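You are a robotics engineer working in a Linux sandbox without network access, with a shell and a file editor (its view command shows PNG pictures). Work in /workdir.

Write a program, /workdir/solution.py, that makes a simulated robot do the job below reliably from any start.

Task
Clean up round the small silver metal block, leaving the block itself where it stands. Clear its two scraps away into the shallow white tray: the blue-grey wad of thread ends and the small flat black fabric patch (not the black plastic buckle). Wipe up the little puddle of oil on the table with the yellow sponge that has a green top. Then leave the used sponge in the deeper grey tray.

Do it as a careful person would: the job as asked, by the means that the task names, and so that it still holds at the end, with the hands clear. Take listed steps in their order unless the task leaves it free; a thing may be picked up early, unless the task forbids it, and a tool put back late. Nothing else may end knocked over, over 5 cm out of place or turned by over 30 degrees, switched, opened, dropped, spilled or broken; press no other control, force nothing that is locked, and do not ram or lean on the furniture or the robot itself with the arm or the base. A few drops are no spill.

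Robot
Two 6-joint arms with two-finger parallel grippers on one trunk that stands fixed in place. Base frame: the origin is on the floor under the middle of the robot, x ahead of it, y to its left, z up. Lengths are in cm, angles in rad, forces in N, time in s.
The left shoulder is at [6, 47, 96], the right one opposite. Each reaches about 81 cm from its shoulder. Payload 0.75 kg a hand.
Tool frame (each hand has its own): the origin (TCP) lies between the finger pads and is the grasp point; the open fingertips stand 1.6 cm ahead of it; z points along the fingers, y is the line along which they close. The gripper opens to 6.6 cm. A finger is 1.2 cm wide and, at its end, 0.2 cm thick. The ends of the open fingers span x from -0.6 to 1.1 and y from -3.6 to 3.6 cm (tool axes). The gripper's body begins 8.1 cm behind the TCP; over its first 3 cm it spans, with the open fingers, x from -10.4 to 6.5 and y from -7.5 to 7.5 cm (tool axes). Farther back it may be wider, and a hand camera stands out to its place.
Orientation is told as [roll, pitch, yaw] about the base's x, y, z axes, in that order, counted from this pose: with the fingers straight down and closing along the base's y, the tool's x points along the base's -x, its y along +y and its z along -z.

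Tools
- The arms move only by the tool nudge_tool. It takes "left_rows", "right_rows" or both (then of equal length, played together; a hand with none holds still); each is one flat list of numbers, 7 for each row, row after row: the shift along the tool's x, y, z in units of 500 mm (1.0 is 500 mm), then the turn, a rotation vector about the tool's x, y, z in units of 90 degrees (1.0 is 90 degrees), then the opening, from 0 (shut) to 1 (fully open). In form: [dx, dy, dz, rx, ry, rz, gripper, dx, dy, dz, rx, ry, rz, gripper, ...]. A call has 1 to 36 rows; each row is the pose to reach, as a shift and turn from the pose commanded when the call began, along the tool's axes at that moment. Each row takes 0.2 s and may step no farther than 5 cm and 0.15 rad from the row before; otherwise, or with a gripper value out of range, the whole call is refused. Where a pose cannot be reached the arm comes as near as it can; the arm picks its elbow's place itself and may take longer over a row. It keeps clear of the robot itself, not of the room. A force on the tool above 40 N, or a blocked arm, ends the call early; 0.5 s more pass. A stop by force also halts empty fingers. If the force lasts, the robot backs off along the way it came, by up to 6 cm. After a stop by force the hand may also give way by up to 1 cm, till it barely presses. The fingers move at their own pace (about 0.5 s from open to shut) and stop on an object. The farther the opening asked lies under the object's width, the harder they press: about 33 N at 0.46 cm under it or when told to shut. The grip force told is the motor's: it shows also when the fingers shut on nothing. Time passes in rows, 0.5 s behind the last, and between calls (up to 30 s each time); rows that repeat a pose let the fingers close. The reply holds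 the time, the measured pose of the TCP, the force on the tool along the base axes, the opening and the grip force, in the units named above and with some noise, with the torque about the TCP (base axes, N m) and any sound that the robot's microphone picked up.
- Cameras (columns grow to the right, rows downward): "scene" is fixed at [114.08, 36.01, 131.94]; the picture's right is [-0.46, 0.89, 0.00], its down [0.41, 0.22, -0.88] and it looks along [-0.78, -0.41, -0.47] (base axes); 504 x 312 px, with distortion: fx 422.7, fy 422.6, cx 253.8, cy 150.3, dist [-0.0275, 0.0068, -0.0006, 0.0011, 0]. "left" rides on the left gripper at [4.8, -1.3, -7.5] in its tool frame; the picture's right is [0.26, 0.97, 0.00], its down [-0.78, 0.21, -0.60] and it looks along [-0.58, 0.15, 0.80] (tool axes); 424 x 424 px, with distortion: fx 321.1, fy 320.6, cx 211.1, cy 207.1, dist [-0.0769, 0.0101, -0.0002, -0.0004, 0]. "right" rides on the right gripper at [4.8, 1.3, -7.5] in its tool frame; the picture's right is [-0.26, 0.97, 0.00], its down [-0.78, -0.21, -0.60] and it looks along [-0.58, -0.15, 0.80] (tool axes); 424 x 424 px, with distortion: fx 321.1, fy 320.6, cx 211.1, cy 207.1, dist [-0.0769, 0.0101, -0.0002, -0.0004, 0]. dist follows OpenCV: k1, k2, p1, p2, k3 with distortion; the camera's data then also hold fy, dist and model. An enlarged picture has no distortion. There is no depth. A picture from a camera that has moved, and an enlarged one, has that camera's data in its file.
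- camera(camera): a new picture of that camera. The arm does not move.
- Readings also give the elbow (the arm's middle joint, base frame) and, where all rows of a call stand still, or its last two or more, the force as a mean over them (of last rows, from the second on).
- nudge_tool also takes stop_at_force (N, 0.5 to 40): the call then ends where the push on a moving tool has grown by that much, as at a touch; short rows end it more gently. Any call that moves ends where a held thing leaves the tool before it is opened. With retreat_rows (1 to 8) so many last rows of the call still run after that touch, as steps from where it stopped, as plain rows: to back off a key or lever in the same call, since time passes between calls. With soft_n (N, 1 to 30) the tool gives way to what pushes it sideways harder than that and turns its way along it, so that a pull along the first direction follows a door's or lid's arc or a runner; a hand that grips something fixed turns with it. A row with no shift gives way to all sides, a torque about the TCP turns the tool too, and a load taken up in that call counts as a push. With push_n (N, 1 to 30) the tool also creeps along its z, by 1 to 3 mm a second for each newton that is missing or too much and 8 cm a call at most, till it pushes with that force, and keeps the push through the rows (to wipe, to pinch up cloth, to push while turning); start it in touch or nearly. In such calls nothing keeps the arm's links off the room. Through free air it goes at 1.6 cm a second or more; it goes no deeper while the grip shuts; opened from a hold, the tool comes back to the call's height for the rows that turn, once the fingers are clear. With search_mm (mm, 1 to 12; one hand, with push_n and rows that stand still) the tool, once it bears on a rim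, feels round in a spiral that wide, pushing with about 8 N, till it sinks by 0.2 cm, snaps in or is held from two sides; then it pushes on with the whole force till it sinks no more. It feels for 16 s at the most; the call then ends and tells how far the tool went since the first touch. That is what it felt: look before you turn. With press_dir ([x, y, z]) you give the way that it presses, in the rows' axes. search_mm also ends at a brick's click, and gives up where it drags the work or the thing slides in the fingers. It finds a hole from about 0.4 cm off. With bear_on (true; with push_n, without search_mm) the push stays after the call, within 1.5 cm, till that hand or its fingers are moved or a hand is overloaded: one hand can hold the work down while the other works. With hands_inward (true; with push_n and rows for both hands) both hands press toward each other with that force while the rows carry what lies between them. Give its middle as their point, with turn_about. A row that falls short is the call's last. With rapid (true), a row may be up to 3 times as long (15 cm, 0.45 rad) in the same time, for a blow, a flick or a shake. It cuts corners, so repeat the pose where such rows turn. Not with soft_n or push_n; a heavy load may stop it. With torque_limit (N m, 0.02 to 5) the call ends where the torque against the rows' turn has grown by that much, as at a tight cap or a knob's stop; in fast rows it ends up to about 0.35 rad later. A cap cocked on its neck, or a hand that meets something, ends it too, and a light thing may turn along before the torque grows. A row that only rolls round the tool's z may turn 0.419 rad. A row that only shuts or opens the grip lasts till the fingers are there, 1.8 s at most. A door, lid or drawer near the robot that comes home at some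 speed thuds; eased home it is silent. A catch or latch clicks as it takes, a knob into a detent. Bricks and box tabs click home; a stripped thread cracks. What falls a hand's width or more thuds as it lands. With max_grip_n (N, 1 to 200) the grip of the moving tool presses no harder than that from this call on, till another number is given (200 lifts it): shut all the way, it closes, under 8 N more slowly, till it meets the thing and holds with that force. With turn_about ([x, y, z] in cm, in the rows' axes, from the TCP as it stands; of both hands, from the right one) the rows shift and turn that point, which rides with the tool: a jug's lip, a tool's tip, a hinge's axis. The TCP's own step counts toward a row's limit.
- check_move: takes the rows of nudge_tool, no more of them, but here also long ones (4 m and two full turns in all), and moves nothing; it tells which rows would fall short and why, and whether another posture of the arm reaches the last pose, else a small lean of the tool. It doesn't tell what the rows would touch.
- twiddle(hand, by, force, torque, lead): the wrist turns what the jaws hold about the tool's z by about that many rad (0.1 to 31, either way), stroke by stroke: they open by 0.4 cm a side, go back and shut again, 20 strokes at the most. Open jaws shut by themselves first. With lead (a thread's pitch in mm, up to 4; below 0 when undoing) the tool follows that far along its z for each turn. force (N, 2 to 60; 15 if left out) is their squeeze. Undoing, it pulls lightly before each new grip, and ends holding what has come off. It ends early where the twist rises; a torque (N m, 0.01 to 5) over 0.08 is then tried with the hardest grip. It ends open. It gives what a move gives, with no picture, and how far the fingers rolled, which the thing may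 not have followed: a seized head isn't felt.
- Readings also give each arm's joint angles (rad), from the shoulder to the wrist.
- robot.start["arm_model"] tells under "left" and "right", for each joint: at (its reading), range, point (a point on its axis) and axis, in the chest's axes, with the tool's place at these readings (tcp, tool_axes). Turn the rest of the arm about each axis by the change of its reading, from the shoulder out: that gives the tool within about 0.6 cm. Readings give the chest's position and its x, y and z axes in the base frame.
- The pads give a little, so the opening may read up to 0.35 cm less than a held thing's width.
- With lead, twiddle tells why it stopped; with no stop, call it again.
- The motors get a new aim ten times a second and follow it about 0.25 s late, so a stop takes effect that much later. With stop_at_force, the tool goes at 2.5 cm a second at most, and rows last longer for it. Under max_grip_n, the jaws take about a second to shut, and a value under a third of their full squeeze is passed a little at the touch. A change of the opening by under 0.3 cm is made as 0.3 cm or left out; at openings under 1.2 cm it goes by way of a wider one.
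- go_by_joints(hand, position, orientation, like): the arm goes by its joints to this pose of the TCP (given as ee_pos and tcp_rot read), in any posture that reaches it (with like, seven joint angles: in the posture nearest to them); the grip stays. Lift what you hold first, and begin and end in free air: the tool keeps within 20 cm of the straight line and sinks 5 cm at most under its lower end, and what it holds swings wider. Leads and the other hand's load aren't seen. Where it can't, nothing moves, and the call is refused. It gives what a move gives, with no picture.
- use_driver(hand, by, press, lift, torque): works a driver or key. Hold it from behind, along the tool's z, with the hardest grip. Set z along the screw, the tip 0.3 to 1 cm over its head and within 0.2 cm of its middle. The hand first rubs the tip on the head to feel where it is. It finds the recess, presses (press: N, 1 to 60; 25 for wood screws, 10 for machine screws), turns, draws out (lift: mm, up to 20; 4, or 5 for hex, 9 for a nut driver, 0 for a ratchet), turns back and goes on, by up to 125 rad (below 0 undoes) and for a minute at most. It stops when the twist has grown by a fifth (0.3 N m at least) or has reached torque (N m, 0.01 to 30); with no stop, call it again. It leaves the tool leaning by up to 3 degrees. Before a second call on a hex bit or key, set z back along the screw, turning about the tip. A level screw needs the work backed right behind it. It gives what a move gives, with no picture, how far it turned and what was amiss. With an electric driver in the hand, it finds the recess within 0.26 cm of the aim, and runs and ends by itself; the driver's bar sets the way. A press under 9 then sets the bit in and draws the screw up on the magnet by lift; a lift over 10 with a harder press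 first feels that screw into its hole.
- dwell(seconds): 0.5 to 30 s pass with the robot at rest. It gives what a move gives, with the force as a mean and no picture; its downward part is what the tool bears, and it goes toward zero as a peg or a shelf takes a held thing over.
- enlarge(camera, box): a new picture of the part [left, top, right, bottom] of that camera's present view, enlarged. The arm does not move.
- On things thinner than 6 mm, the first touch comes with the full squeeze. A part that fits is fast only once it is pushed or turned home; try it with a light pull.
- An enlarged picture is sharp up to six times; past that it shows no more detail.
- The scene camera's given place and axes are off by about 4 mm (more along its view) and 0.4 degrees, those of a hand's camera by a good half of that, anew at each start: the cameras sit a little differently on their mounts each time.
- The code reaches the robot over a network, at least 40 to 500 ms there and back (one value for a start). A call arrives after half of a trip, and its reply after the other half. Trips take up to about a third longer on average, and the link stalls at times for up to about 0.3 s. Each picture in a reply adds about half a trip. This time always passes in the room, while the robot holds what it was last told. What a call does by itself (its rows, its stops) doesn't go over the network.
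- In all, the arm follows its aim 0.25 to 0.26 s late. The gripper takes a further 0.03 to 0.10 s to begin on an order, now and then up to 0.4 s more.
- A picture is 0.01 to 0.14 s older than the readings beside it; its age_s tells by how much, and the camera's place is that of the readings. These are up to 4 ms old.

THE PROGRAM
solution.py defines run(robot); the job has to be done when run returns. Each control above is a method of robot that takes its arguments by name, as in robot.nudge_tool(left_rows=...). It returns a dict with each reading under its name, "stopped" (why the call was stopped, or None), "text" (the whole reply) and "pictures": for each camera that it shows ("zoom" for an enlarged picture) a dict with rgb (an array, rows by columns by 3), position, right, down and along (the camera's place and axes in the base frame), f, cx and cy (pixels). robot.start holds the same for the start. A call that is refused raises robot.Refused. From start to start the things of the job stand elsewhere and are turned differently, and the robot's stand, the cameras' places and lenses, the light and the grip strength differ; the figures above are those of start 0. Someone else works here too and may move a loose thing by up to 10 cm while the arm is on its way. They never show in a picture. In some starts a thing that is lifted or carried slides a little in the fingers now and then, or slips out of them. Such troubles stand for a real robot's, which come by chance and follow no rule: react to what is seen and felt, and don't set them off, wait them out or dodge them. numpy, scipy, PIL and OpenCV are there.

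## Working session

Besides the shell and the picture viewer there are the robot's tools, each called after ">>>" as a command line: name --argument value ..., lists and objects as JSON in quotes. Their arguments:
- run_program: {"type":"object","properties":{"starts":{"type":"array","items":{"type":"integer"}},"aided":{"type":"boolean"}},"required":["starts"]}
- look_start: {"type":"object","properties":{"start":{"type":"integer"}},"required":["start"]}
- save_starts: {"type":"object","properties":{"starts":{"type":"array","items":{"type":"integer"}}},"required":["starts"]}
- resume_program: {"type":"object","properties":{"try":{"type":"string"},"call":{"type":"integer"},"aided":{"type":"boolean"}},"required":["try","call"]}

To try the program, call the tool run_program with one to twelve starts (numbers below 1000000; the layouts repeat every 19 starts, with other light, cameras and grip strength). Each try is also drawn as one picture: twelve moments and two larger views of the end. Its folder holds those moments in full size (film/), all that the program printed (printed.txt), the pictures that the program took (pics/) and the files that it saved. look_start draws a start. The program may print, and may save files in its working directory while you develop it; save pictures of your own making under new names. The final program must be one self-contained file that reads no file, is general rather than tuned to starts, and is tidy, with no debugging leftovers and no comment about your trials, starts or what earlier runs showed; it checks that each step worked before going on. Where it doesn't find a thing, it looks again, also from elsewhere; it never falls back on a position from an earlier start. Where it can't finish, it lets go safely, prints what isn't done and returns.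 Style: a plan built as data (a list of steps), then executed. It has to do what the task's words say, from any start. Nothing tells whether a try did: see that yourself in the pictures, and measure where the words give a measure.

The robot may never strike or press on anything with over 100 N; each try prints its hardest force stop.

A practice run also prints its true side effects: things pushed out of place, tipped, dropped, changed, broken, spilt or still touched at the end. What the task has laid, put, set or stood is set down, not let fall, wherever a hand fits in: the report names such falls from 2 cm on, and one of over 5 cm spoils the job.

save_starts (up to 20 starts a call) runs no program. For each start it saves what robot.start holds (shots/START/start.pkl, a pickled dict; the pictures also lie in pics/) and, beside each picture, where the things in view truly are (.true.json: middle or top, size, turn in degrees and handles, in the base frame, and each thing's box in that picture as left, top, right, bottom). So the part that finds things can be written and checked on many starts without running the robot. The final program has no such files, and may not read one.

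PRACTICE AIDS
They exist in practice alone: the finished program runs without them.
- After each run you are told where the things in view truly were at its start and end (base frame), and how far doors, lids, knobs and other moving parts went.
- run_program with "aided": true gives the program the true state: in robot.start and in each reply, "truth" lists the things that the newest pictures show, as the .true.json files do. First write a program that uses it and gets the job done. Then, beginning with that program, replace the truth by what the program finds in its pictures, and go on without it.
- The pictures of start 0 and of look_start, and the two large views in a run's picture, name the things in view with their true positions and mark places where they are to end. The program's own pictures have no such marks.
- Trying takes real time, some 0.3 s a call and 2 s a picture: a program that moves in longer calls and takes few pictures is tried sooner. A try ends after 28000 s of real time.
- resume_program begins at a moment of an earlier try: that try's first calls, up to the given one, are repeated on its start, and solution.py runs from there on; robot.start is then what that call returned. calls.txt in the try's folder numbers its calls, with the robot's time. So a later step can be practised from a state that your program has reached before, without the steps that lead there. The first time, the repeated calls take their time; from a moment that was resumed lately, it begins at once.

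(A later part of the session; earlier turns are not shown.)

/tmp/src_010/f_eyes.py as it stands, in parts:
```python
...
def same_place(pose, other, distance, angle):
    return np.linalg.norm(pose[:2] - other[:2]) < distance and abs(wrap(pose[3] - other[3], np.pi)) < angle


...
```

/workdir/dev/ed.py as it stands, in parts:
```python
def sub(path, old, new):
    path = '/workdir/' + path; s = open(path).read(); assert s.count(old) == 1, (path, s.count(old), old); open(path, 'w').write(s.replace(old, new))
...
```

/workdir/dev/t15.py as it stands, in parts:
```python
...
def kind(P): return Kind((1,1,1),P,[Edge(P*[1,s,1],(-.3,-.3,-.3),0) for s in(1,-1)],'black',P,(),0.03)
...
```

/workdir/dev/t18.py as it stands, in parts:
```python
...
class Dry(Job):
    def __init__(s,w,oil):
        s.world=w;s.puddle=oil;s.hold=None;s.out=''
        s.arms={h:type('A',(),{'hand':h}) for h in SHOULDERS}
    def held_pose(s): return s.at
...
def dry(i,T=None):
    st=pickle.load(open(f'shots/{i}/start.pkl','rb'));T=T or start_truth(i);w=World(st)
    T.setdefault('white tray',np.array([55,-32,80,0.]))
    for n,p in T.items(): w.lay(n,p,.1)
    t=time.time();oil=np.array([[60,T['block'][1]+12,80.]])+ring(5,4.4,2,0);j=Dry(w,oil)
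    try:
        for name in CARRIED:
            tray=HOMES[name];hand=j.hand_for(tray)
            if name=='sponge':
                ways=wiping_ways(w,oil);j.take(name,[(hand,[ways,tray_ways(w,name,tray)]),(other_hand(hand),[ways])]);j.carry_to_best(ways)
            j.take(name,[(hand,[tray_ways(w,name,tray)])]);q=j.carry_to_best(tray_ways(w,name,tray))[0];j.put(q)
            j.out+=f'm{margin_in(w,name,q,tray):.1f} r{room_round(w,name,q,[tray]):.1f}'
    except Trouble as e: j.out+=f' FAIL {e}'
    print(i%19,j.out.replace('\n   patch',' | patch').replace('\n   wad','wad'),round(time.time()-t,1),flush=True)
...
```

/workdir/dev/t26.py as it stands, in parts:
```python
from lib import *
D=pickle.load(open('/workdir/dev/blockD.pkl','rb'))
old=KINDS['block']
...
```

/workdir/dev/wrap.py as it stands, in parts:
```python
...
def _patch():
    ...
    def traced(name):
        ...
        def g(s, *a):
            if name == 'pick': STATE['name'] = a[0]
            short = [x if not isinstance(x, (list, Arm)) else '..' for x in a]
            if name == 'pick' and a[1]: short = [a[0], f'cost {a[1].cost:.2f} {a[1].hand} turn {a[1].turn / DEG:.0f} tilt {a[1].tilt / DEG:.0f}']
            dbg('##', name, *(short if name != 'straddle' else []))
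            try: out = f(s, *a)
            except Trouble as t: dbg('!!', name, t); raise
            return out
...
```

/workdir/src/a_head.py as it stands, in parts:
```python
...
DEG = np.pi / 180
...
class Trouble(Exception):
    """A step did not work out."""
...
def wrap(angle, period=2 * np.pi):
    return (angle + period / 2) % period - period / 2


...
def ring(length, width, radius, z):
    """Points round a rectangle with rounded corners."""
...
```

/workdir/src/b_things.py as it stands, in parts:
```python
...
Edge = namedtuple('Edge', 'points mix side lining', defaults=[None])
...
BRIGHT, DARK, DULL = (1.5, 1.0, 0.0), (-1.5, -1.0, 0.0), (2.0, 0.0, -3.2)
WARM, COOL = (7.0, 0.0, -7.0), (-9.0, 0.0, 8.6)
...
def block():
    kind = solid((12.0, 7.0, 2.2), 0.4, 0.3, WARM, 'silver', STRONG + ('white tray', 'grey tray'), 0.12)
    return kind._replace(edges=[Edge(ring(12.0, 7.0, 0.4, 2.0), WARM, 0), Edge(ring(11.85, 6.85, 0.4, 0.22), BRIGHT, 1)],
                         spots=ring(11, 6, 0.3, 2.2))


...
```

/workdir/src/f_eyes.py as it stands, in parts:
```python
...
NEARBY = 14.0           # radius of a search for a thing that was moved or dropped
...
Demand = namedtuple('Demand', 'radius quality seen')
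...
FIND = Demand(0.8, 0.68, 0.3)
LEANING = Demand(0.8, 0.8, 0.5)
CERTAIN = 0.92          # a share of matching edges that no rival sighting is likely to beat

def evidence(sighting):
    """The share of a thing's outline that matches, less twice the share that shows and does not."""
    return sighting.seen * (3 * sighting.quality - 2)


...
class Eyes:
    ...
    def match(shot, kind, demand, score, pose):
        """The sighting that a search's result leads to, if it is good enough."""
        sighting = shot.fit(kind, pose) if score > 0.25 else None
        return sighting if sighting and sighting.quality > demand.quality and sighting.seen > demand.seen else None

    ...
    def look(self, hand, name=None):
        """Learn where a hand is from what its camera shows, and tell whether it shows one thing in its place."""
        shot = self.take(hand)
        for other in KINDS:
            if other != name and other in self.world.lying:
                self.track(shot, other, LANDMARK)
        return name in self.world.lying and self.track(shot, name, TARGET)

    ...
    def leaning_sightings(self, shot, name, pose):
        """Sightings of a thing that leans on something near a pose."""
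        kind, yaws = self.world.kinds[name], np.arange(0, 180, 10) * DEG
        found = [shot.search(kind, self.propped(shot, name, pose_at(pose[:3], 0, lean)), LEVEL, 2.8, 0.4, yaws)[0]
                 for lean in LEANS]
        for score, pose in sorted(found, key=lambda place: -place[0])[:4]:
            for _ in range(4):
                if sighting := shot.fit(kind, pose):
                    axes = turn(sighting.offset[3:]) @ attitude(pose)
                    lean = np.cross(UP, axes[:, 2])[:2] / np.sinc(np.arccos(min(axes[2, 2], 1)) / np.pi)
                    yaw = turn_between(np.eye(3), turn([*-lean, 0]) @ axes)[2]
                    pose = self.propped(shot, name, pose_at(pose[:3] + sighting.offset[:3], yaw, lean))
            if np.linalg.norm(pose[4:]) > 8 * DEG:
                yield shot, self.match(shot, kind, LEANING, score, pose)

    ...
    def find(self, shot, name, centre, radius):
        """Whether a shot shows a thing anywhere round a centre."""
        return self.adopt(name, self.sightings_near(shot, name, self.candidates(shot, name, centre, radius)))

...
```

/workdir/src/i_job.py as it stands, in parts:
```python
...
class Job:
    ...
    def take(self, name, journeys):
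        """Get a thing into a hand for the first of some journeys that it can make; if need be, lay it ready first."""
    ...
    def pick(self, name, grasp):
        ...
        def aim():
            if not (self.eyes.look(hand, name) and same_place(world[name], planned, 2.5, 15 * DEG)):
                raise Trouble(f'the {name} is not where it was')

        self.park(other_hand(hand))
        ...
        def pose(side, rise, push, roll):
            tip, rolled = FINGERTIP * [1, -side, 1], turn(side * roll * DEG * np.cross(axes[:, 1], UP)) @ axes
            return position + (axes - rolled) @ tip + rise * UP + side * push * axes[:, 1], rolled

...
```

View /tmp/s.png

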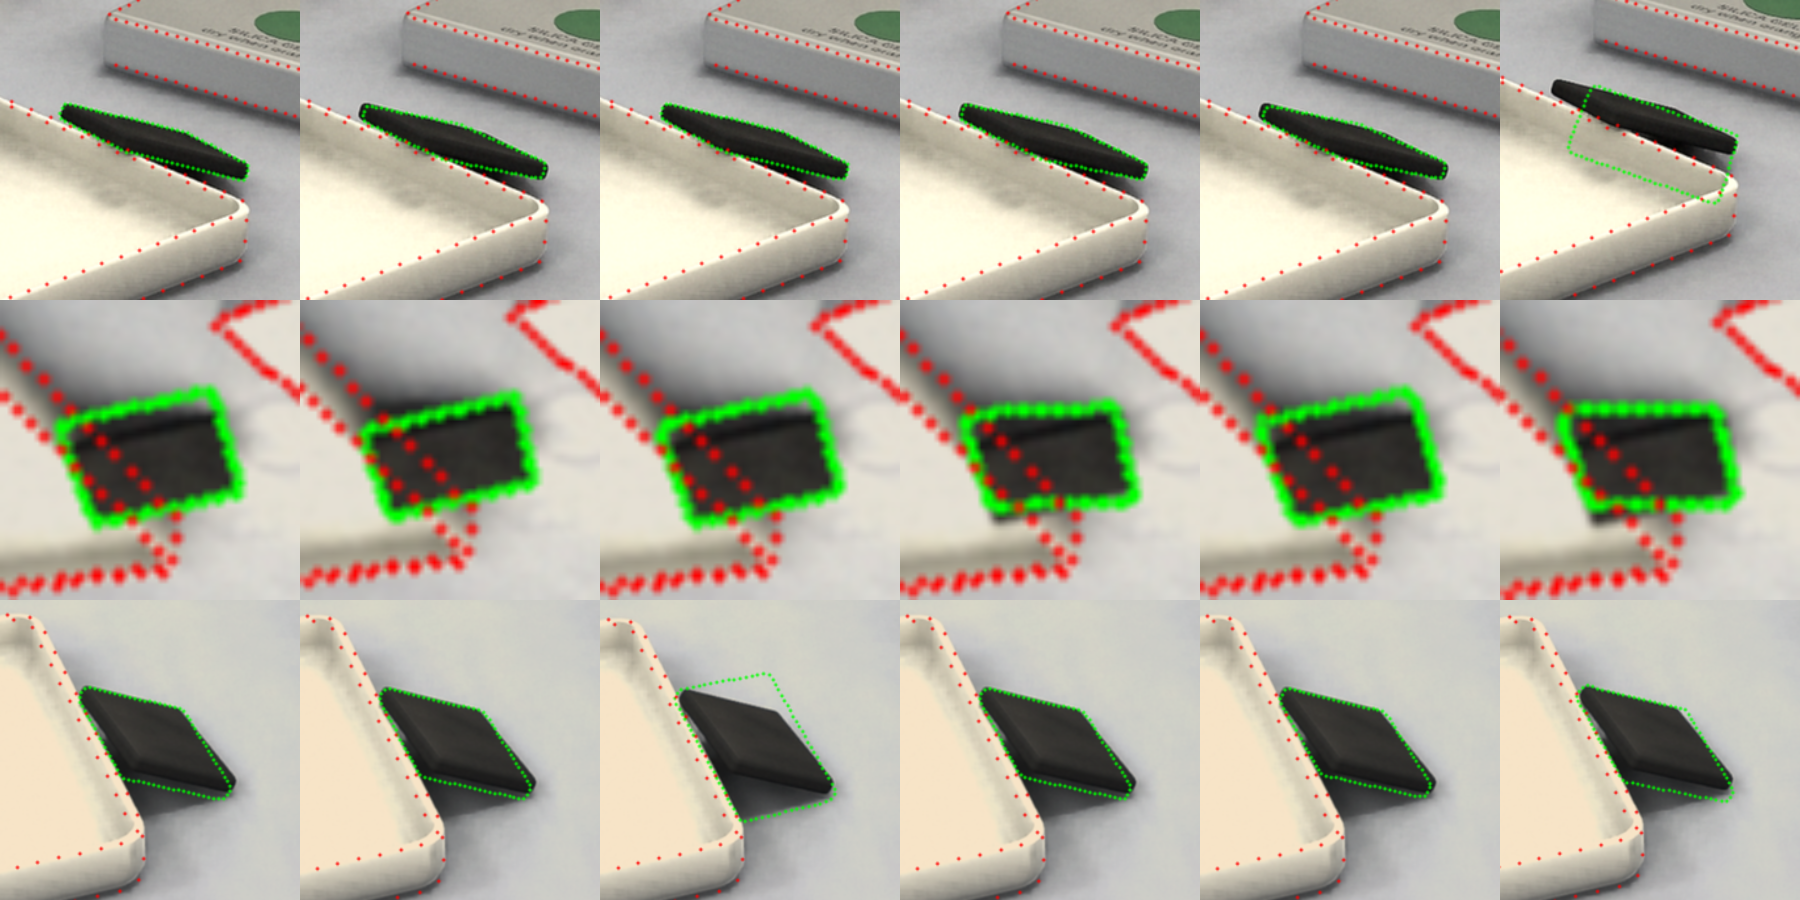

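```bash
cd /workdir; cat > /tmp/e1.py <<'EOF'
import sys; sys.path.insert(0,'/workdir/dev')
from ed import *
sub('src/f_eyes.py','LEANING = Demand(0.8, 0.8, 0.5)\n','')
sub('src/f_eyes.py','self.match(shot, kind, LEANING, score, pose)','self.match(shot, kind, FIND, score, pose)')
sub('src/i_job.py','''            if not (self.eyes.look(hand, name) and same_place(world[name], planned, 2.5, 15 * DEG)):
                raise Trouble(f'the {name} is not where it was')
''','''            seen = self.eyes.look(hand, name) or self.eyes.find(self.eyes.take(hand), name, planned, NEARBY)
            if not (seen and same_place(world[name], planned, 2.5, 15 * DEG)):
                raise Trouble(f'the {name} is not where it was')
''')
sub('src/b_things.py','''    return kind._replace(edges=[Edge(ring(12.0, 7.0, 0.4, 2.0), WARM, 0), Edge(ring(11.85, 6.85, 0.4, 0.22), BRIGHT, 1)],
                         spots=ring(11, 6, 0.3, 2.2))
''','''    edges = [Edge(ring(12.0, 7.0, 0.4, 2.0), WARM, 0), Edge(ring(11.85, 6.85, 0.4, 0.22), BRIGHT, 1)]
    return kind._replace(edges=edges, spots=ring(11, 6, 0.3, 2.2))
''')
sub('dev/wrap.py',"tilt {a[1].tilt / DEG:.0f}']","tilt {a[1].tilt / DEG:.0f} gap {a[1].gap}']")
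EOF
python3 /tmp/e1.py; python3 dev/t40.py | grep -v "^     "; dev/build.sh dev/wrap.py dev/ex_slip.py; sed -i 's/for name in CARRIED/for name in HOMES/; s/w.lay(n,p,.1)/w.lay(n,pose_at(p[:3],p[3]),.1)/' dev/t18.py; python3 dev/t18.py 19 20 21 22
```

```text
016_start43 143 true 62.3 -20 81.3 y57 t20 cands [(0.39, array([ 62.54, -18.02,  80.  ,   2.36])), (0.32, array([ 59.74, -18.72,  80.  ,   1.05])), (0.31, array([ 62.54, -17.32,  80.  ,   2.36]))] 0.3
  -> True [ 63.24 -19.77  81.16] [170.24 -31.39  -1.06] 2.1
   grasp (np.float64(2.37), 265, 45, 0.0)
016_start43 148 true  cands [(0.59, array([ 63.24, -19.82,  80.  ,   1.05])), (0.31, array([ 63.94, -21.92,  80.  ,   2.62])), (0.15, array([ 66.04, -21.92,  80.  ,   0.79]))] 0.4
  -> True [ 63.17 -19.52  80.89] [ 59.02 -20.43   3.33] 1.5
   grasp (np.float64(0.92), 0, 45, 0.0)
016_start46 106 true 55 -24.1 81.2 y15 t29 cands [(0.57, array([ 54.91, -24.03,  80.  ,   0.  ])), (0.17, array([ 64.01, -31.03,  80.  ,   1.57])), (0.15, array([ 68.21, -21.93,  80.  ,   1.31]))] 0.3
  -> False [ 54.91 -24.73  80.  ] [17.83  0.    0.  ] 0.8
016_start46 110 true  cands [(0.49, array([ 54.91, -24.73,  80.  ,   0.26])), (0.17, array([ 51.41, -25.43,  80.  ,   0.  ])), (0.17, array([ 58.41, -26.13,  80.  ,   1.31]))] 0.3
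  -> True [ 54.87 -24.42  80.96] [ 15.01 -27.97  -7.91] 0.9
   grasp (np.float64(1.11), 90, 20, 0.0)
016_start42 76 true 58 -24.4 83.7 y-5 cands [(0.65, array([ 58.68, -24.33,  83.38,   0.  ])), (0.23, array([ 59.99, -24.99,  83.38,   2.88])), (0.1, array([ 64.3 , -16.69,  80.  ,   2.62]))] 0.2
  -> True [ 58.53 -24.33  83.38] [174.75   0.     0.  ] 0.8
   grasp (np.float64(0.24), 180, 20, 0.0)
016_start41 46 true 69.6 -17.6 y169 cands [(0.73, array([ 69.5 , -17.52,  80.  ,   2.88])), (0.45, array([ 70.2 , -16.82,  80.  ,   0.  ])), (0.16, array([ 70.9 , -14.72,  80.  ,   1.57]))] 0.3
  -> True [ 70.05 -18.53  81.03] [177.35 -14.67  -7.78] 1.8
   grasp (np.float64(1.69), 190, 40, 0.9)
1708 solution.pyTraceback (most recent call last):
  File "/workdir/dev/t18.py", line 34, in <module>
    for i in ([int(a) for a in sys.argv[1:]] or range(19,38)): dry(i)
                                                               ~~~^^^
  File "/workdir/dev/t18.py", line 29, in dry
    j.take(name,[(hand,[tray_ways(w,name,tray)])]);q=j.carry_to_best(tray_ways(w,name,tray))[0];j.put(q)
    ~~~~~~^^^^^^^^^^^^^^^^^^^^^^^^^^^^^^^^^^^^^^^^
  File "<string>", line 1354, in take
AttributeError: type object 'A' has no attribute 'opening'
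```

```bash
cd /workdir; cat > /tmp/e1.py <<'EOF'
import sys; sys.path.insert(0,'/workdir/dev')
from ed import *
sub('src/f_eyes.py','''    """The share of a thing's outline that matches, less twice the share that shows and does not."""
    return sighting.seen * (3 * sighting.quality - 2)
''','''    """The share of a thing's outline that matches, less twice the share that does not; leaning counts against it."""
    return sighting.seen * (3 * sighting.quality - 2) - 0.12 * sighting.pose[4:].any()
''')
sub('dev/t18.py',"{'hand':h}","{'hand':h,'opening':5}")
EOF
python3 /tmp/e1.py; python3 dev/t40.py | grep -v "^     "; dev/build.sh dev/wrap.py dev/ex_slip.py;  python3 dev/t18.py 19 20 21 22 23 24
```

```text
016_start43 143 true 62.3 -20 81.3 y57 t20 cands [(0.39, array([ 62.54, -18.02,  80.  ,   2.36])), (0.32, array([ 59.74, -18.72,  80.  ,   1.05])), (0.31, array([ 62.54, -17.32,  80.  ,   2.36]))] 0.3
  -> True [ 63.24 -19.77  81.16] [170.24 -31.39  -1.06] 2.1
   grasp (np.float64(2.37), 265, 45, 0.0)
016_start43 148 true  cands [(0.59, array([ 63.24, -19.82,  80.  ,   1.05])), (0.31, array([ 63.94, -21.92,  80.  ,   2.62])), (0.15, array([ 66.04, -21.92,  80.  ,   0.79]))] 0.3
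  -> True [ 63.17 -19.52  80.89] [ 59.02 -20.43   3.33] 1.5
   grasp (np.float64(0.92), 0, 45, 0.0)
016_start46 106 true 55 -24.1 81.2 y15 t29 cands [(0.57, array([ 54.91, -24.03,  80.  ,   0.  ])), (0.17, array([ 64.01, -31.03,  80.  ,   1.57])), (0.15, array([ 68.21, -21.93,  80.  ,   1.31]))] 0.3
  -> False [ 54.91 -24.73  80.  ] [17.83  0.    0.  ] 0.9
016_start46 110 true  cands [(0.49, array([ 54.91, -24.73,  80.  ,   0.26])), (0.17, array([ 51.41, -25.43,  80.  ,   0.  ])), (0.17, array([ 58.41, -26.13,  80.  ,   1.31]))] 0.4
  -> True [ 54.87 -24.42  80.96] [ 15.01 -27.97  -7.91] 1.0
   grasp (np.float64(1.11), 90, 20, 0.0)
016_start42 76 true 58 -24.4 83.7 y-5 cands [(0.65, array([ 58.68, -24.33,  83.38,   0.  ])), (0.23, array([ 59.99, -24.99,  83.38,   2.88])), (0.1, array([ 64.3 , -16.69,  80.  ,   2.62]))] 0.2
  -> True [ 58.53 -24.33  83.38] [174.75   0.     0.  ] 0.7
   grasp (np.float64(0.24), 180, 20, 0.0)
016_start41 46 true 69.6 -17.6 y169 cands [(0.73, array([ 69.5 , -17.52,  80.  ,   2.88])), (0.45, array([ 70.2 , -16.82,  80.  ,   0.  ])), (0.16, array([ 70.9 , -14.72,  80.  ,   1.57]))] 0.3
  -> True [ 69.6  -17.47  80.  ] [169.27   0.     0.  ] 1.7
   grasp (np.float64(4.06), 190, 45, 1.6)
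1708 solution.py
0 wad r c1.2 az10 t45 st0.40 gap1.9 -> c0.7 (56,-29) az-11 h4.8 st0.37 gap1.2 m2.2 r12.8 | patch r c1.3 az5 t30 st0.30 gap1.0 -> c0.8 (55,-36) az74 h5.3 st0.28 gap0.9 m1.9 r2.1
   sponge r c0.7 az46 t25 st0.12 gap2.0 -> c0.1 (44,-3) az75 h2.0 st0.00 gap2.0 
   sponge l c2.0 az-105 t40 st0.15 gap2.0 -> c1.3 (57,6) az-50 h2.0 st0.53 gap1.5 oval2.6 -> c0.5 (47,25) az16 h5.5 st0.70 gap1.0 m2.6 r28.4 16.4
1 wad r c1.2 az10 t45 st0.40 gap1.9 -> c0.7 (59,-33) az-70 h4.8 st0.37 gap1.4 m1.9 r16.7 | patch r c0.7 az0 t35 st0.16 gap1.0 -> c0.3 (51,-34) az-20 h5.3 st0.34 gap1.0 m2.0 r2.6
   sponge r c0.5 az53 t35 st0.34 gap2.0 -> c0.1 (47,3) az75 h2.0 st0.08 gap2.0 
   sponge l c1.6 az-105 t40 st0.00 gap2.0 -> c1.3 (57,6) az-50 h2.0 st0.53 gap1.5 oval2.6 -> c0.2 (52,29) az-93 h5.5 st0.22 gap1.0 m2.6 r29.3 16.3
2 wad r c1.2 az10 t45 st0.40 gap1.9 -> c0.7 (57,-33) az-42 h4.8 st0.37 gap1.2 m2.2 r15.9 | patch r c1.0 az5 t30 st0.30 gap1.0 -> c0.6 (64,-30) az43 h4.2 st0.25 gap1.0 m1.9 r2.1
   sponge l c1.5 az-21 t40 st0.15 gap2.0 -> c1.0 (56,4) az-20 h2.0 st0.66 gap1.5 oval2.6 -> c0.4 (50,23) az72 h5.5 st0.00 gap1.0 m2.6 r23.2 14.9
3 wad r c1.1 az10 t45 st0.40 gap1.9 -> c0.6 (68,-28) az-11 h4.8 st0.37 gap1.2 m2.2 r11.9 | patch r c0.7 az5 t30 st0.30 gap1.0 -> c0.3 (67,-35) az-6 h5.3 st0.28 gap1.0 m2.0 r2.2
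   sponge l c1.6 az11 t40 st0.00 gap2.0 -> c1.1 (61,2) az-30 h2.0 st0.57 gap1.5 oval2.6 -> c0.3 (59,23) az-60 h5.5 st0.63 gap1.0 m2.6 r23.2 12.9
4 wad r c0.9 az10 t50 st0.30 gap1.4 -> c0.4 (63,-25) az-27 h4.8 st0.17 gap1.5 m2.4 r8.5 | patch r c0.6 az0 t35 st0.16 gap1.0 -> c0.2 (57,-31) az-37 h5.3 st0.14 gap1.0 m2.4 r3.5
   sponge l c1.8 az-31 t40 st0.53 gap2.0 -> c0.9 (56,5) az-30 h2.0 st0.57 gap1.5 oval2.6 -> c0.5 (48,24) az-106 h5.5 st0.55 gap1.0 m2.6 r25.4 13.0
5 wad r c1.1 az10 t50 st0.30 gap1.4 -> c0.6 (54,-27) az-12 h4.8 st0.26 gap1.9 m2.1 r11.7 | patch r c1.3 az5 t30 st0.30 gap1.0 -> c0.9 (62,-30) az-7 h5.3 st0.28 gap1.0 m1.4 r1.8
   sponge l c1.9 az-70 t40 st0.48 gap2.0 -> c1.1 (57,6) az-50 h2.0 st0.53 gap1.5 oval2.6 -> c0.5 (57,27) az21 h5.5 st0.57 gap1.0 m2.6 r27.6 14.8
```

>>> run_program --starts '[41,42,43,46,48,49,50,51,52,53]' --aided true

```text
start 41: the program ran to its end; ended at 112 s after 91 calls; force stops 0; side effects: sponge was laid on the spill, not wiped over it; picture: runs/017_start41/film.png
truly, at the start (base frame, cm): wad of thread ends middle [64.8, -9.0, 83.7], turned 0.0 degrees; drip tray top [68.4, -30.8, 80.3], turned 99.0 degrees; hook patch middle [58.5, -9.0, 82.5], turned 0.0 degrees; sponge middle [46.9, 2.7, 81.6]; empty grey tray top [58.9, 23.3, 80.3], turned -150.0 degrees; silica gel cassette middle [62.0, -9.0, 81.1], turned 0.0 degrees; empty grey tray middle [58.9, 23.3, 81.7], turned -150.0 degrees
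truly, at the end (base frame, cm): wad of thread ends middle [67.2, -16.7, 81.5]; drip tray top [68.4, -30.8, 80.3], turned 99.0 degrees; hook patch middle [58.5, -9.0, 82.5], turned 0.0 degrees; sponge middle [46.9, 2.7, 81.6], turned 11.0 degrees; empty grey tray top [58.9, 23.3, 80.3], turned -150.0 degrees; empty grey tray middle [58.9, 23.3, 81.7], turned -150.0 degrees
DROP wad [{'name': 'wad of thread ends', 'centre': [67.2, -16.7, 81.5], 'corners': [[67.2, -12.9, 81.5], [64.0, -14.6, 81.5], [67.3, -20.6, 81.5], [70.4, -18.9, 81.5]], 'top_z': 82.9}]
Trying to put the wad of thread ends in the white tray: the right arm was stopped: the held thing left the tool.
Trying to put the wad of thread ends in the white tray: the wad lies where it cannot be taken.
Trying to put the wad of thread ends in the white tray: the wad lies where it cannot be taken.
Trying to put the wad of thread ends in the white tray: the wad lies where it cannot be taken.
Trying to put the wad of thread ends in the white tray: the wad lies where it cannot be taken.
Trying to put the wad of thread ends in the white tray: the wad lies where it cannot be taken.
Not done: put the wad of thread ends in the white tray; put the fabric patch in the white tray; wipe up the oil; put the sponge in the grey tray; check the work.

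start 42: the program ran to its end; ended at 108 s after 81 calls; force stops 0; side effects: sponge was laid on the spill, not wiped over it; picture: runs/017_start42/film.png
truly, at the start (base frame, cm): wad of thread ends middle [64.8, -9.0, 83.7], turned 0.0 degrees; drip tray top [61.0, -28.7, 80.3], turned -127.0 degrees; hook patch middle [58.5, -9.0, 82.5], turned 0.0 degrees; sponge middle [47.9, -0.4, 81.6]; empty grey tray top [47.8, 24.3, 80.3], turned 164.0 degrees; empty grey tray middle [47.8, 24.3, 81.7], turned 164.0 degrees; silica gel cassette middle [62.0, -9.0, 81.1], turned 0.0 degrees; drip tray middle [61.0, -28.7, 80.9], turned -127.0 degrees
truly, at the end (base frame, cm): wad of thread ends middle [66.7, -0.8, 81.5]; drip tray top [61.0, -28.7, 80.3], turned -127.0 degrees; hook patch middle [58.5, -9.0, 82.5], turned 0.0 degrees; sponge middle [47.9, -0.4, 81.6], turned -31.0 degrees; empty grey tray top [47.8, 24.3, 80.3], turned 164.0 degrees; empty grey tray middle [47.8, 24.3, 81.7], turned 164.0 degrees
DROP wad [{'name': 'wad of thread ends', 'centre': [66.7, -0.8, 81.5], 'corners': [[64.1, 2.0, 81.5], [62.9, -1.4, 81.5], [69.3, -3.7, 81.5], [70.5, -0.3, 81.5]], 'top_z': 82.9}]
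Trying to put the wad of thread ends in the white tray: the right arm was stopped: the held thing left the tool.
Trying to put the wad of thread ends in the white tray: the wad lies where it cannot be taken.
Trying to put the wad of thread ends in the white tray: the wad lies where it cannot be taken.
Trying to put the wad of thread ends in the white tray: the wad lies where it cannot be taken.
Trying to put the wad of thread ends in the white tray: the wad lies where it cannot be taken.
Trying to put the wad of thread ends in the white tray: the wad lies where it cannot be taken.
Not done: put the wad of thread ends in the white tray; put the fabric patch in the white tray; wipe up the oil; put the sponge in the grey tray; check the work.

start 43: the program ran to its end; ended at 192 s after 113 calls; force stops 0; side effects: sponge was laid on the spill, not wiped over it; picture: runs/017_start43/film.png
truly, at the start (base frame, cm): wad of thread ends middle [64.8, -9.0, 83.7], turned 0.0 degrees; drip tray top [57.0, -28.7, 80.3], turned 168.0 degrees; hook patch middle [58.5, -9.0, 82.5], turned 0.0 degrees; sponge middle [44.3, -7.4, 81.6]; empty grey tray top [57.1, 26.6, 80.3], turned -69.0 degrees; marker pen middle [60.0, -79.0, 80.9], turned 0.0 degrees; foam panel middle [53.1, -96.0, 80.5], turned 0.0 degrees; empty grey tray middle [57.1, 26.6, 81.7], turned -69.0 degrees
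truly, at the end (base frame, cm): wad of thread ends middle [60.2, -27.4, 81.9]; drip tray top [57.0, -28.7, 80.3], turned 168.0 degrees; hook patch middle [58.5, -9.0, 82.5], turned 0.0 degrees; sponge middle [44.3, -7.4, 81.6], turned -70.0 degrees; empty grey tray top [57.1, 26.6, 80.3], turned -69.0 degrees; empty grey tray middle [57.1, 26.6, 81.7], turned -69.0 degrees; drip tray middle [57.0, -28.7, 80.9], turned 168.0 degrees
truly, parts that move: first tote near latch turns from 0 (shut) to 75 (open) degrees: -0 at the start, -0 to -0 on the way, -0 at the end
DROP wad [{'name': 'wad of thread ends', 'centre': [59.0, -18.9, 82.0], 'corners': [[55.7, -17.0, 81.5], [55.5, -20.4, 82.4], [62.3, -20.7, 82.4], [62.5, -17.3, 81.5]], 'top_z': 83.8}]
Trying to put the wad of thread ends in the white tray: the right arm was stopped: the held thing left the tool.
Trying to put the wad of thread ends in the white tray: the wad is not where it was.
Trying to put the fabric patch in the white tray: the patch lies where it cannot be taken.
Trying to put the fabric patch in the white tray: the patch lies where it cannot be taken.
Trying to put the fabric patch in the white tray: the patch lies where it cannot be taken.
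Trying to put the fabric patch in the white tray: the patch lies where it cannot be taken.
Trying to put the fabric patch in the white tray: the patch lies where it cannot be taken.
Trying to put the fabric patch in the white tray: the patch lies where it cannot be taken.
Not done: put the fabric patch in the white tray; wipe up the oil; put the sponge in the grey tray; check the work.

start 46: the program ran to its end; ended at 482 s after 261 calls; force stops 0; side effects: none; picture: runs/017_start46/film.png
truly, at the start (base frame, cm): wad of thread ends middle [64.8, -14.0, 83.7], turned 0.0 degrees; drip tray top [55.3, -35.6, 80.3], turned 99.0 degrees; hook patch middle [58.5, -14.0, 82.5], turned 0.0 degrees; sponge middle [47.0, -10.3, 81.6]; empty grey tray top [46.0, 8.9, 80.3], turned -94.0 degrees; empty grey tray middle [46.0, 8.9, 81.7], turned -94.0 degrees; drip tray middle [55.3, -35.6, 80.9], turned 99.0 degrees; silica gel cassette middle [62.0, -14.0, 81.1], turned 0.0 degrees
truly, at the end (base frame, cm): wad of thread ends middle [57.9, -36.0, 81.9]; hook patch middle [52.4, -31.0, 80.7], turned 39.0 degrees; sponge middle [46.6, 9.0, 82.0], turned -5.0 degrees; empty grey tray top [46.0, 8.9, 80.3], turned -94.0 degrees; empty grey tray middle [46.0, 8.9, 81.7], turned -94.0 degrees; drip tray middle [55.3, -35.6, 80.9], turned 99.0 degrees
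truly, parts that move: first tote near latch turns from 0 (shut) to 75 (open) degrees: -0 at the start, -0 to -0 on the way, -0 at the end
DROP wad [{'name': 'wad of thread ends', 'centre': [57.9, -36.0, 81.9], 'corners': [[57.3, -32.2, 81.9], [54.4, -34.3, 81.9], [58.5, -39.8, 81.9], [61.4, -37.6, 81.9]], 'top_z': 83.3}]
Trying to put the wad of thread ends in the white tray: the right arm was stopped: the held thing left the tool.
DROP patch [{'name': 'hook patch', 'centre': [54.2, -24.2, 81.2], 'size': [5.0, 4.0, 0.6], 'yaw': 15.0, 'tilt': 28, 'foot_top_z': [80.0, 82.4]}]
Trying to put the fabric patch in the white tray: the right arm was stopped: the held thing left the tool.
DROP sponge [{'name': 'sponge', 'centre': [50.7, -9.2, 81.6], 'size': [9.5, 6.5, 3.2], 'yaw': 48.0, 'tilt': 0, 'foot_top_z': [80.0, 83.2]}]
Trying to wipe up the oil: the right arm was stopped: the held thing left the tool.
The job is done.

start 48: the program ran to its end; ended at 313 s after 194 calls; force stops 0; side effects: none; picture: runs/017_start48/film.png
truly, at the start (base frame, cm): wad of thread ends middle [64.8, -9.0, 83.7], turned 0.0 degrees; drip tray top [54.4, -27.7, 80.3], turned 148.0 degrees; hook patch middle [58.5, -9.0, 82.5], turned 0.0 degrees; sponge middle [47.4, 9.7, 81.6]; empty grey tray top [48.5, 28.3, 80.3], turned -60.0 degrees; empty grey tray middle [48.5, 28.3, 81.7], turned -60.0 degrees; drip tray middle [54.4, -27.7, 80.9], turned 148.0 degrees; silica gel cassette middle [62.0, -9.0, 81.1], turned 0.0 degrees
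truly, at the end (base frame, cm): wad of thread ends middle [52.4, -25.3, 81.9]; drip tray top [54.4, -27.7, 80.3], turned 148.0 degrees; hook patch middle [60.3, -27.8, 80.7], turned 37.0 degrees; sponge middle [48.9, 28.3, 82.0], turned -150.0 degrees; empty grey tray top [48.5, 28.3, 80.3], turned -60.0 degrees; empty grey tray middle [48.5, 28.3, 81.7], turned -60.0 degrees; drip tray middle [54.4, -27.7, 80.9], turned 148.0 degrees
truly, parts that move: first tote near latch turns from 0 (shut) to 75 (open) degrees: -0 at the start, -0 to -0 on the way, -0 at the end
DROP wad [{'name': 'wad of thread ends', 'centre': [64.4, -10.6, 83.7], 'corners': [[67.6, -8.4, 84.0], [60.8, -9.2, 83.8], [61.3, -12.8, 83.5], [68.0, -12.0, 83.7]], 'top_z': 85.2}]
Trying to put the wad of thread ends in the white tray: the right arm was stopped: the held thing left the tool.
Trying to put the fabric patch in the white tray: the patch is not where it was.
DROP patch [{'name': 'hook patch', 'centre': [60.3, -27.8, 80.7], 'size': [5.0, 4.0, 0.6], 'yaw': 37.0, 'tilt': 180, 'foot_top_z': [80.4, 81.0]}]
Trying to put the fabric patch in the white tray: the right arm was stopped: the held thing left the tool.
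DROP sponge [{'name': 'sponge', 'centre': [55.3, 6.0, 81.6], 'size': [9.5, 6.5, 3.2], 'yaw': 159.0, 'tilt': 0, 'foot_top_z': [80.0, 83.2]}]
Trying to wipe up the oil: the left arm was stopped: the held thing left the tool.
The job is done.

start 49: the program ran to its end; ended at 187 s after 94 calls; force stops 0; side effects: sponge was laid on the spill, not wiped over it; picture: runs/017_start49/film.png
truly, at the start (base frame, cm): wad of thread ends middle [64.8, -9.0, 83.7], turned 0.0 degrees; drip tray top [46.3, -25.0, 80.3], turned -83.0 degrees; hook patch middle [58.5, -9.0, 82.5], turned 0.0 degrees; sponge middle [46.3, 2.5, 81.6]; empty grey tray top [54.8, 19.7, 80.3], turned 136.0 degrees; drip tray middle [46.3, -25.0, 80.9], turned -83.0 degrees; empty grey tray middle [54.8, 19.7, 81.7], turned 136.0 degrees; silica gel cassette middle [62.0, -9.0, 81.1], turned 0.0 degrees
truly, at the end (base frame, cm): wad of thread ends middle [44.1, -23.4, 81.9]; drip tray top [46.3, -24.5, 80.3], turned -82.0 degrees; hook patch middle [58.6, -8.5, 82.5], turned -3.0 degrees; sponge middle [46.3, 2.5, 81.6], turned -76.0 degrees; empty grey tray top [54.8, 19.7, 80.3], turned 136.0 degrees; drip tray middle [46.3, -24.5, 80.9], turned -82.0 degrees; empty grey tray middle [54.8, 19.7, 81.7], turned 136.0 degrees
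truly, parts that move: first tote near latch turns from 0 (shut) to 75 (open) degrees: -0 at the start, -0 to -0 on the way, -0 at the end
DROP wad [{'name': 'wad of thread ends', 'centre': [58.1, -14.6, 82.1], 'corners': [[61.5, -13.0, 82.6], [54.8, -12.9, 82.6], [54.7, -16.2, 81.7], [61.5, -16.1, 81.7]], 'top_z': 84.2}]
Trying to put the wad of thread ends in the white tray: the right arm was stopped: the held thing left the tool.
Trying to put the wad of thread ends in the white tray: the wad slipped from the fingers.
Trying to put the fabric patch in the white tray: the patch lies where it cannot be taken.
Trying to put the fabric patch in the white tray: the patch lies where it cannot be taken.
Trying to put the fabric patch in the white tray: the patch lies where it cannot be taken.
Trying to put the fabric patch in the white tray: the patch lies where it cannot be taken.
Trying to put the fabric patch in the white tray: the patch lies where it cannot be taken.
Trying to put the fabric patch in the white tray: the patch lies where it cannot be taken.
Not done: put the fabric patch in the white tray; wipe up the oil; put the sponge in the grey tray; check the work.

start 50: the program ran to its end; ended at 160 s after 90 calls; force stops 0; side effects: sponge was laid on the spill, not wiped over it; picture: runs/017_start50/film.png
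truly, at the start (base frame, cm): wad of thread ends middle [64.8, -14.0, 83.7], turned 0.0 degrees; drip tray top [55.0, -34.5, 80.3], turned 165.0 degrees; hook patch middle [58.5, -14.0, 82.5], turned 0.0 degrees; sponge middle [46.9, -6.5, 81.6]; empty grey tray top [58.5, 19.6, 80.3], turned 120.0 degrees; drip tray middle [55.0, -34.5, 80.9], turned 165.0 degrees; silica gel cassette middle [62.0, -14.0, 81.1], turned 0.0 degrees; empty grey tray middle [58.5, 19.6, 81.7], turned 120.0 degrees
truly, at the end (base frame, cm): wad of thread ends middle [59.2, -34.5, 81.9]; drip tray top [55.0, -34.5, 80.3], turned 165.0 degrees; hook patch middle [58.5, -14.0, 82.5], turned 0.0 degrees; sponge middle [46.9, -6.5, 81.6], turned -55.0 degrees; empty grey tray top [58.5, 19.6, 80.3], turned 120.0 degrees; drip tray middle [55.0, -34.5, 80.9], turned 165.0 degrees; empty grey tray middle [58.5, 19.6, 81.7], turned 120.0 degrees
DROP wad [{'name': 'wad of thread ends', 'centre': [64.5, -15.1, 83.7], 'corners': [[67.3, -12.5, 83.7], [60.7, -14.3, 83.7], [61.7, -17.8, 83.7], [68.2, -16.0, 83.7]], 'top_z': 85.1}]
Trying to put the wad of thread ends in the white tray: the right arm was stopped: the held thing left the tool.
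Trying to put the fabric patch in the white tray: the patch lies where it cannot be taken.
Trying to put the fabric patch in the white tray: the patch lies where it cannot be taken.
Trying to put the fabric patch in the white tray: the patch lies where it cannot be taken.
Trying to put the fabric patch in the white tray: the patch lies where it cannot be taken.
Trying to put the fabric patch in the white tray: the patch lies where it cannot be taken.
Trying to put the fabric patch in the white tray: the patch lies where it cannot be taken.
Not done: put the fabric patch in the white tray; wipe up the oil; put the sponge in the grey tray; check the work.

start 51: the program ran to its end; ended at 134 s after 87 calls; force stops 0; side effects: sponge was laid on the spill, not wiped over it; picture: runs/017_start51/film.png
truly, at the start (base frame, cm): wad of thread ends middle [64.8, -9.0, 83.7], turned 0.0 degrees; drip tray top [49.4, -27.5, 80.3], turned -120.0 degrees; hook patch middle [58.5, -9.0, 82.5], turned 0.0 degrees; sponge middle [50.1, 15.3, 81.6]; empty grey tray middle [52.0, 30.5, 81.7], turned 21.0 degrees; marker pen middle [60.0, -79.0, 80.9], turned 0.0 degrees; pen middle [63.5, -58.0, 80.5], turned -17.0 degrees; foam panel middle [53.1, -96.0, 80.5], turned 0.0 degrees; silica gel cassette middle [62.0, -9.0, 81.1], turned 0.0 degrees
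truly, at the end (base frame, cm): wad of thread ends middle [53.8, -24.2, 81.9]; drip tray top [49.4, -27.5, 80.3], turned -120.0 degrees; hook patch middle [58.5, -9.0, 82.5], turned 0.0 degrees; sponge middle [50.1, 15.3, 81.6], turned -5.0 degrees; drip tray middle [49.4, -27.5, 80.9], turned -120.0 degrees; empty grey tray middle [52.0, 30.5, 81.7], turned 21.0 degrees
DROP wad [{'name': 'wad of thread ends', 'centre': [53.8, -24.2, 81.9], 'corners': [[52.1, -20.7, 81.9], [50.0, -23.6, 81.9], [55.4, -27.7, 81.9], [57.6, -24.8, 81.9]], 'top_z': 83.3}]
Trying to put the wad of thread ends in the white tray: the right arm was stopped: the held thing left the tool.
Trying to put the fabric patch in the white tray: the patch lies where it cannot be taken.
Trying to put the fabric patch in the white tray: the patch lies where it cannot be taken.
Trying to put the fabric patch in the white tray: the patch lies where it cannot be taken.
Trying to put the fabric patch in the white tray: the patch lies where it cannot be taken.
Trying to put the fabric patch in the white tray: the patch lies where it cannot be taken.
Trying to put the fabric patch in the white tray: the patch lies where it cannot be taken.
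Not done: put the fabric patch in the white tray; wipe up the oil; put the sponge in the grey tray; check the work.

start 52: the program ran to its end; ended at 205 s after 115 calls; force stops 0; side effects: sponge was laid on the spill, not wiped over it; picture: runs/017_start52/film.png
truly, at the start (base frame, cm): wad of thread ends middle [64.8, -14.0, 83.7], turned 0.0 degrees; drip tray top [48.5, -33.6, 80.3], turned -91.0 degrees; hook patch middle [58.5, -14.0, 82.5], turned 0.0 degrees; sponge middle [47.7, 0.8, 81.6]; empty grey tray top [48.7, 25.1, 80.3], turned -5.0 degrees; empty grey tray middle [48.7, 25.1, 81.7], turned -5.0 degrees; drip tray middle [48.5, -33.6, 80.9], turned -91.0 degrees
truly, at the end (base frame, cm): wad of thread ends middle [48.5, -30.5, 81.9]; drip tray top [48.5, -33.6, 80.3], turned -91.0 degrees; hook patch middle [58.6, -13.8, 82.5], turned 0.0 degrees; sponge middle [47.7, 0.8, 81.6], turned -69.0 degrees; empty grey tray top [48.7, 25.1, 80.3], turned -5.0 degrees; empty grey tray middle [48.7, 25.1, 81.7], turned -5.0 degrees; drip tray middle [48.5, -33.6, 80.9], turned -91.0 degrees
DROP wad [{'name': 'wad of thread ends', 'centre': [60.3, -20.5, 81.5], 'corners': [[63.4, -18.2, 81.5], [56.6, -19.2, 81.5], [57.2, -22.8, 81.5], [63.9, -21.7, 81.5]], 'top_z': 82.9}]
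Trying to put the wad of thread ends in the white tray: the right arm was stopped: the held thing left the tool.
Trying to put the wad of thread ends in the white tray: the right arm was stopped: stopped in row 9 (right hand): the held thing left the tool; the commanded pose is now the measured one.
Trying to put the fabric patch in the white tray: the patch lies where it cannot be taken.
Trying to put the fabric patch in the white tray: the patch lies where it cannot be taken.
Trying to put the fabric patch in the white tray: the patch lies where it cannot be taken.
Trying to put the fabric patch in the white tray: the patch lies where it cannot be taken.
Trying to put the fabric patch in the white tray: the patch lies where it cannot be taken.
Trying to put the fabric patch in the white tray: the patch lies where it cannot be taken.
Not done: put the fabric patch in the white tray; wipe up the oil; put the sponge in the grey tray; check the work.

start 53: the program ran to its end; ended at 189 s after 122 calls; force stops 0; side effects: lint wad on the floor; sponge was laid on the spill, not wiped over it; picture: runs/017_start53/film.png
truly, at the start (base frame, cm): wad of thread ends middle [64.8, -9.0, 83.7], turned 0.0 degrees; drip tray top [56.0, -28.3, 80.3], turned 117.0 degrees; hook patch middle [58.5, -9.0, 82.5], turned 0.0 degrees; sponge middle [46.0, -2.8, 81.6]; empty grey tray middle [46.6, 28.8, 81.7], turned 18.0 degrees; silica gel cassette middle [62.0, -9.0, 81.1], turned 0.0 degrees; drip tray middle [56.0, -28.3, 80.9], turned 117.0 degrees
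truly, at the end (base frame, cm): wad of thread ends middle [39.7, -23.4, 1.5]; drip tray top [56.0, -28.3, 80.3], turned 117.0 degrees; hook patch middle [58.6, -8.2, 82.5], turned 8.0 degrees; sponge middle [46.0, -2.8, 81.6], turned 91.0 degrees; empty grey tray middle [46.6, 28.8, 81.7], turned 18.0 degrees; drip tray middle [56.0, -28.3, 80.9], turned 117.0 degrees
DROP wad [{'name': 'wad of thread ends', 'centre': [63.6, -15.3, 81.5], 'corners': [[66.9, -13.3, 81.5], [60.1, -13.7, 81.5], [60.4, -17.3, 81.5], [67.1, -16.9, 81.5]], 'top_z': 82.9}]
Trying to put the wad of thread ends in the white tray: the right arm was stopped: the held thing left the tool.
Trying to put the wad of thread ends in the white tray: the fingers did not get a good hold of the wad.
Trying to put the wad of thread ends in the white tray: the wad slipped from the fingers.
Trying to put the wad of thread ends in the white tray: the right arm was stopped: stopped in row 20 (right hand): the held thing left the tool; the commanded pose is now the measured one.
Trying to put the wad of thread ends in the white tray: the wad was not found.
Trying to put the wad of thread ends in the white tray: the wad was not found.
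Not done: put the wad of thread ends in the white tray; put the fabric patch in the white tray; wipe up the oil; put the sponge in the grey tray; check the work.
```

```bash
cd /workdir; for s in 43 49 50 51 52; do echo == $s; grep "adopt patch\|DROP\|!!\|## pick" runs/017_start$s/dbg.txt | cut -c1-220 | head -12; done
```

```text
== 43
15 adopt patch True patch 0.64/0.99/0.8 x7 [54.92 -2.89 80.01  3.18  0.    0.  ] T[58.5, -9.0, 82.5]y0.0t0
## pick wad cost 1.06 right turn 10 tilt 50 gap 0.9
>> DROP wad 7 12 T[59.0, -18.9, 82.0]y177^83.8
!! carry the right arm was stopped: the held thing left the tool
44 adopt patch True patch 0.70/1.00/1.0 x21 [56.44 -2.93 80.02  3.17  0.    0.  ] T[58.5, -9.0, 82.5]y0.0t0
## pick wad cost 1.60 right turn 10 tilt 40 gap 0.9
!! pick the wad is not where it was
55 adopt patch True patch 0.70/1.00/1.0 x20 [56.5  -3.   80.03  3.16  0.    0.  ] T[58.5, -9.0, 82.5]y0.0t0
## pick wad cost 1.52 right turn 10 tilt 35 gap 0.9
## pick patch None
!! pick the patch lies where it cannot be taken
89 adopt patch True patch 0.71/1.00/1.0 x20 [56.62 -3.1  80.05  3.16  0.    0.  ] T[58.5, -9.0, 82.5]y0.0t0
== 49
14 adopt patch True patch 0.79/1.00/1.0 x21 [58.83 -7.24 80.37 -0.    0.    0.  ] T[58.5, -9.0, 82.5]y0.0t0
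## pick wad cost 1.07 right turn 10 tilt 45 gap 0.9
>> DROP wad 4 13 T[58.1, -14.6, 82.1]y-1^84.2
!! carry the right arm was stopped: the held thing left the tool
39 adopt patch True patch 0.68/1.00/0.6 x14 [58.77 -6.67 80.38 -0.01  0.    0.  ] T[58.5, -9.0, 82.5]y-1.0t0
## pick wad cost 4.00 right turn 0 tilt 35 gap 1.6
!! carry the wad slipped from the fingers
64 adopt patch True patch 0.76/1.00/1.0 x25 [58.92 -6.33 80.4  -0.04  0.    0.  ] T[58.6, -8.5, 82.5]y-3.0t0
## pick patch None
!! pick the patch lies where it cannot be taken
70 adopt patch True patch 0.84/1.00/1.0 x19 [58.93 -6.36 80.42 -0.05  0.    0.  ] T[58.6, -8.5, 82.5]y-3.0t0
## pick patch None
== 50
14 adopt patch True patch 0.67/1.00/0.8 x6 [ 57.19 -11.67  80.36   0.01   0.     0.  ] T[58.5, -14.0, 82.5]y0.0t0
## pick wad cost 0.83 right turn 0 tilt 45 gap 0.9
>> DROP wad 1 13 T[64.5, -15.1, 83.7]y15^85.1
!! carry the right arm was stopped: the held thing left the tool
40 adopt patch True patch 0.70/1.00/0.6 x3 [ 56.98 -12.04  80.36  -0.01   0.     0.  ] T[58.5, -14.0, 82.5]y0.0t0
## pick wad cost 0.65 right turn 0 tilt 35 gap 0.9
## pick patch None
!! pick the patch lies where it cannot be taken
66 adopt patch True patch 0.70/1.00/1.0 x16 [ 57.08 -12.03  80.38   0.     0.     0.  ] T[58.5, -14.0, 82.5]y0.0t0
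## pick patch None
!! pick the patch lies where it cannot be taken
72 adopt patch True patch 0.78/1.00/1.0 x14 [ 57.11 -12.05  80.39   0.01   0.     0.  ] T[58.5, -14.0, 82.5]y0.0t0
== 51
17 adopt patch True patch 0.72/0.90/1.0 0.58/0.79/1.0 0.50/0.89/1.0 0.45/0.89/1.0 x8 [61.21 -3.69 80.01  3.12  0.    0.  ] T[58.5, -9.0, 82.5]y0.0t0
## pick wad cost 0.89 right turn 10 tilt 45 gap 0.9
>> DROP wad 9 11 T[53.8, -24.2, 81.9]y143^83.3
!! carry the right arm was stopped: the held thing left the tool
47 adopt patch True patch 0.76/1.00/1.0 x16 [61.39 -3.65 80.02  3.13  0.    0.  ] T[58.5, -9.0, 82.5]y0.0t0
## pick patch None
!! pick the patch lies where it cannot be taken
55 adopt patch True patch 0.78/1.00/1.0 x16 [61.35 -3.73 80.03  3.13  0.    0.  ] T[58.5, -9.0, 82.5]y0.0t0
## pick patch None
!! pick the patch lies where it cannot be taken
63 adopt patch True patch 0.80/1.00/1.0 x15 [61.31 -3.82 80.04  3.13  0.    0.  ] T[58.5, -9.0, 82.5]y0.0t0
## pick patch None
== 52
14 adopt patch True patch 0.76/0.95/1.0 x14 [ 58.54 -11.58  80.36  -0.01   0.     0.  ] T[58.5, -14.0, 82.5]y0.0t0
## pick wad cost 0.70 right turn 0 tilt 40 gap 0.9
>> DROP wad 5 13 T[60.3, -20.5, 81.5]y8^82.9
!! carry the right arm was stopped: the held thing left the tool
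41 adopt patch True patch 0.79/1.00/1.0 x19 [ 58.92 -11.2   80.38  -0.     0.     0.  ] T[58.5, -14.0, 82.5]y0.0t0
## pick wad cost 4.20 right turn 170 tilt 35 gap 1.6
!! carry the right arm was stopped: stopped in row 9 (right hand): the held thing left the tool; the commanded pose is now the measured one
65 adopt patch True patch 0.74/1.00/1.0 x21 [ 59.06 -11.04  80.4    0.     0.     0.  ] T[58.6, -13.8, 82.5]y0.0t0
## pick wad cost 0.54 right turn 180 tilt 35 gap 0.9
## pick patch None
!! pick the patch lies where it cannot be taken
91 adopt patch True patch 0.81/1.00/1.0 x18 [ 59.08 -11.05  80.42   0.     0.     0.  ] T[58.6, -13.8, 82.5]y0.0t0
```

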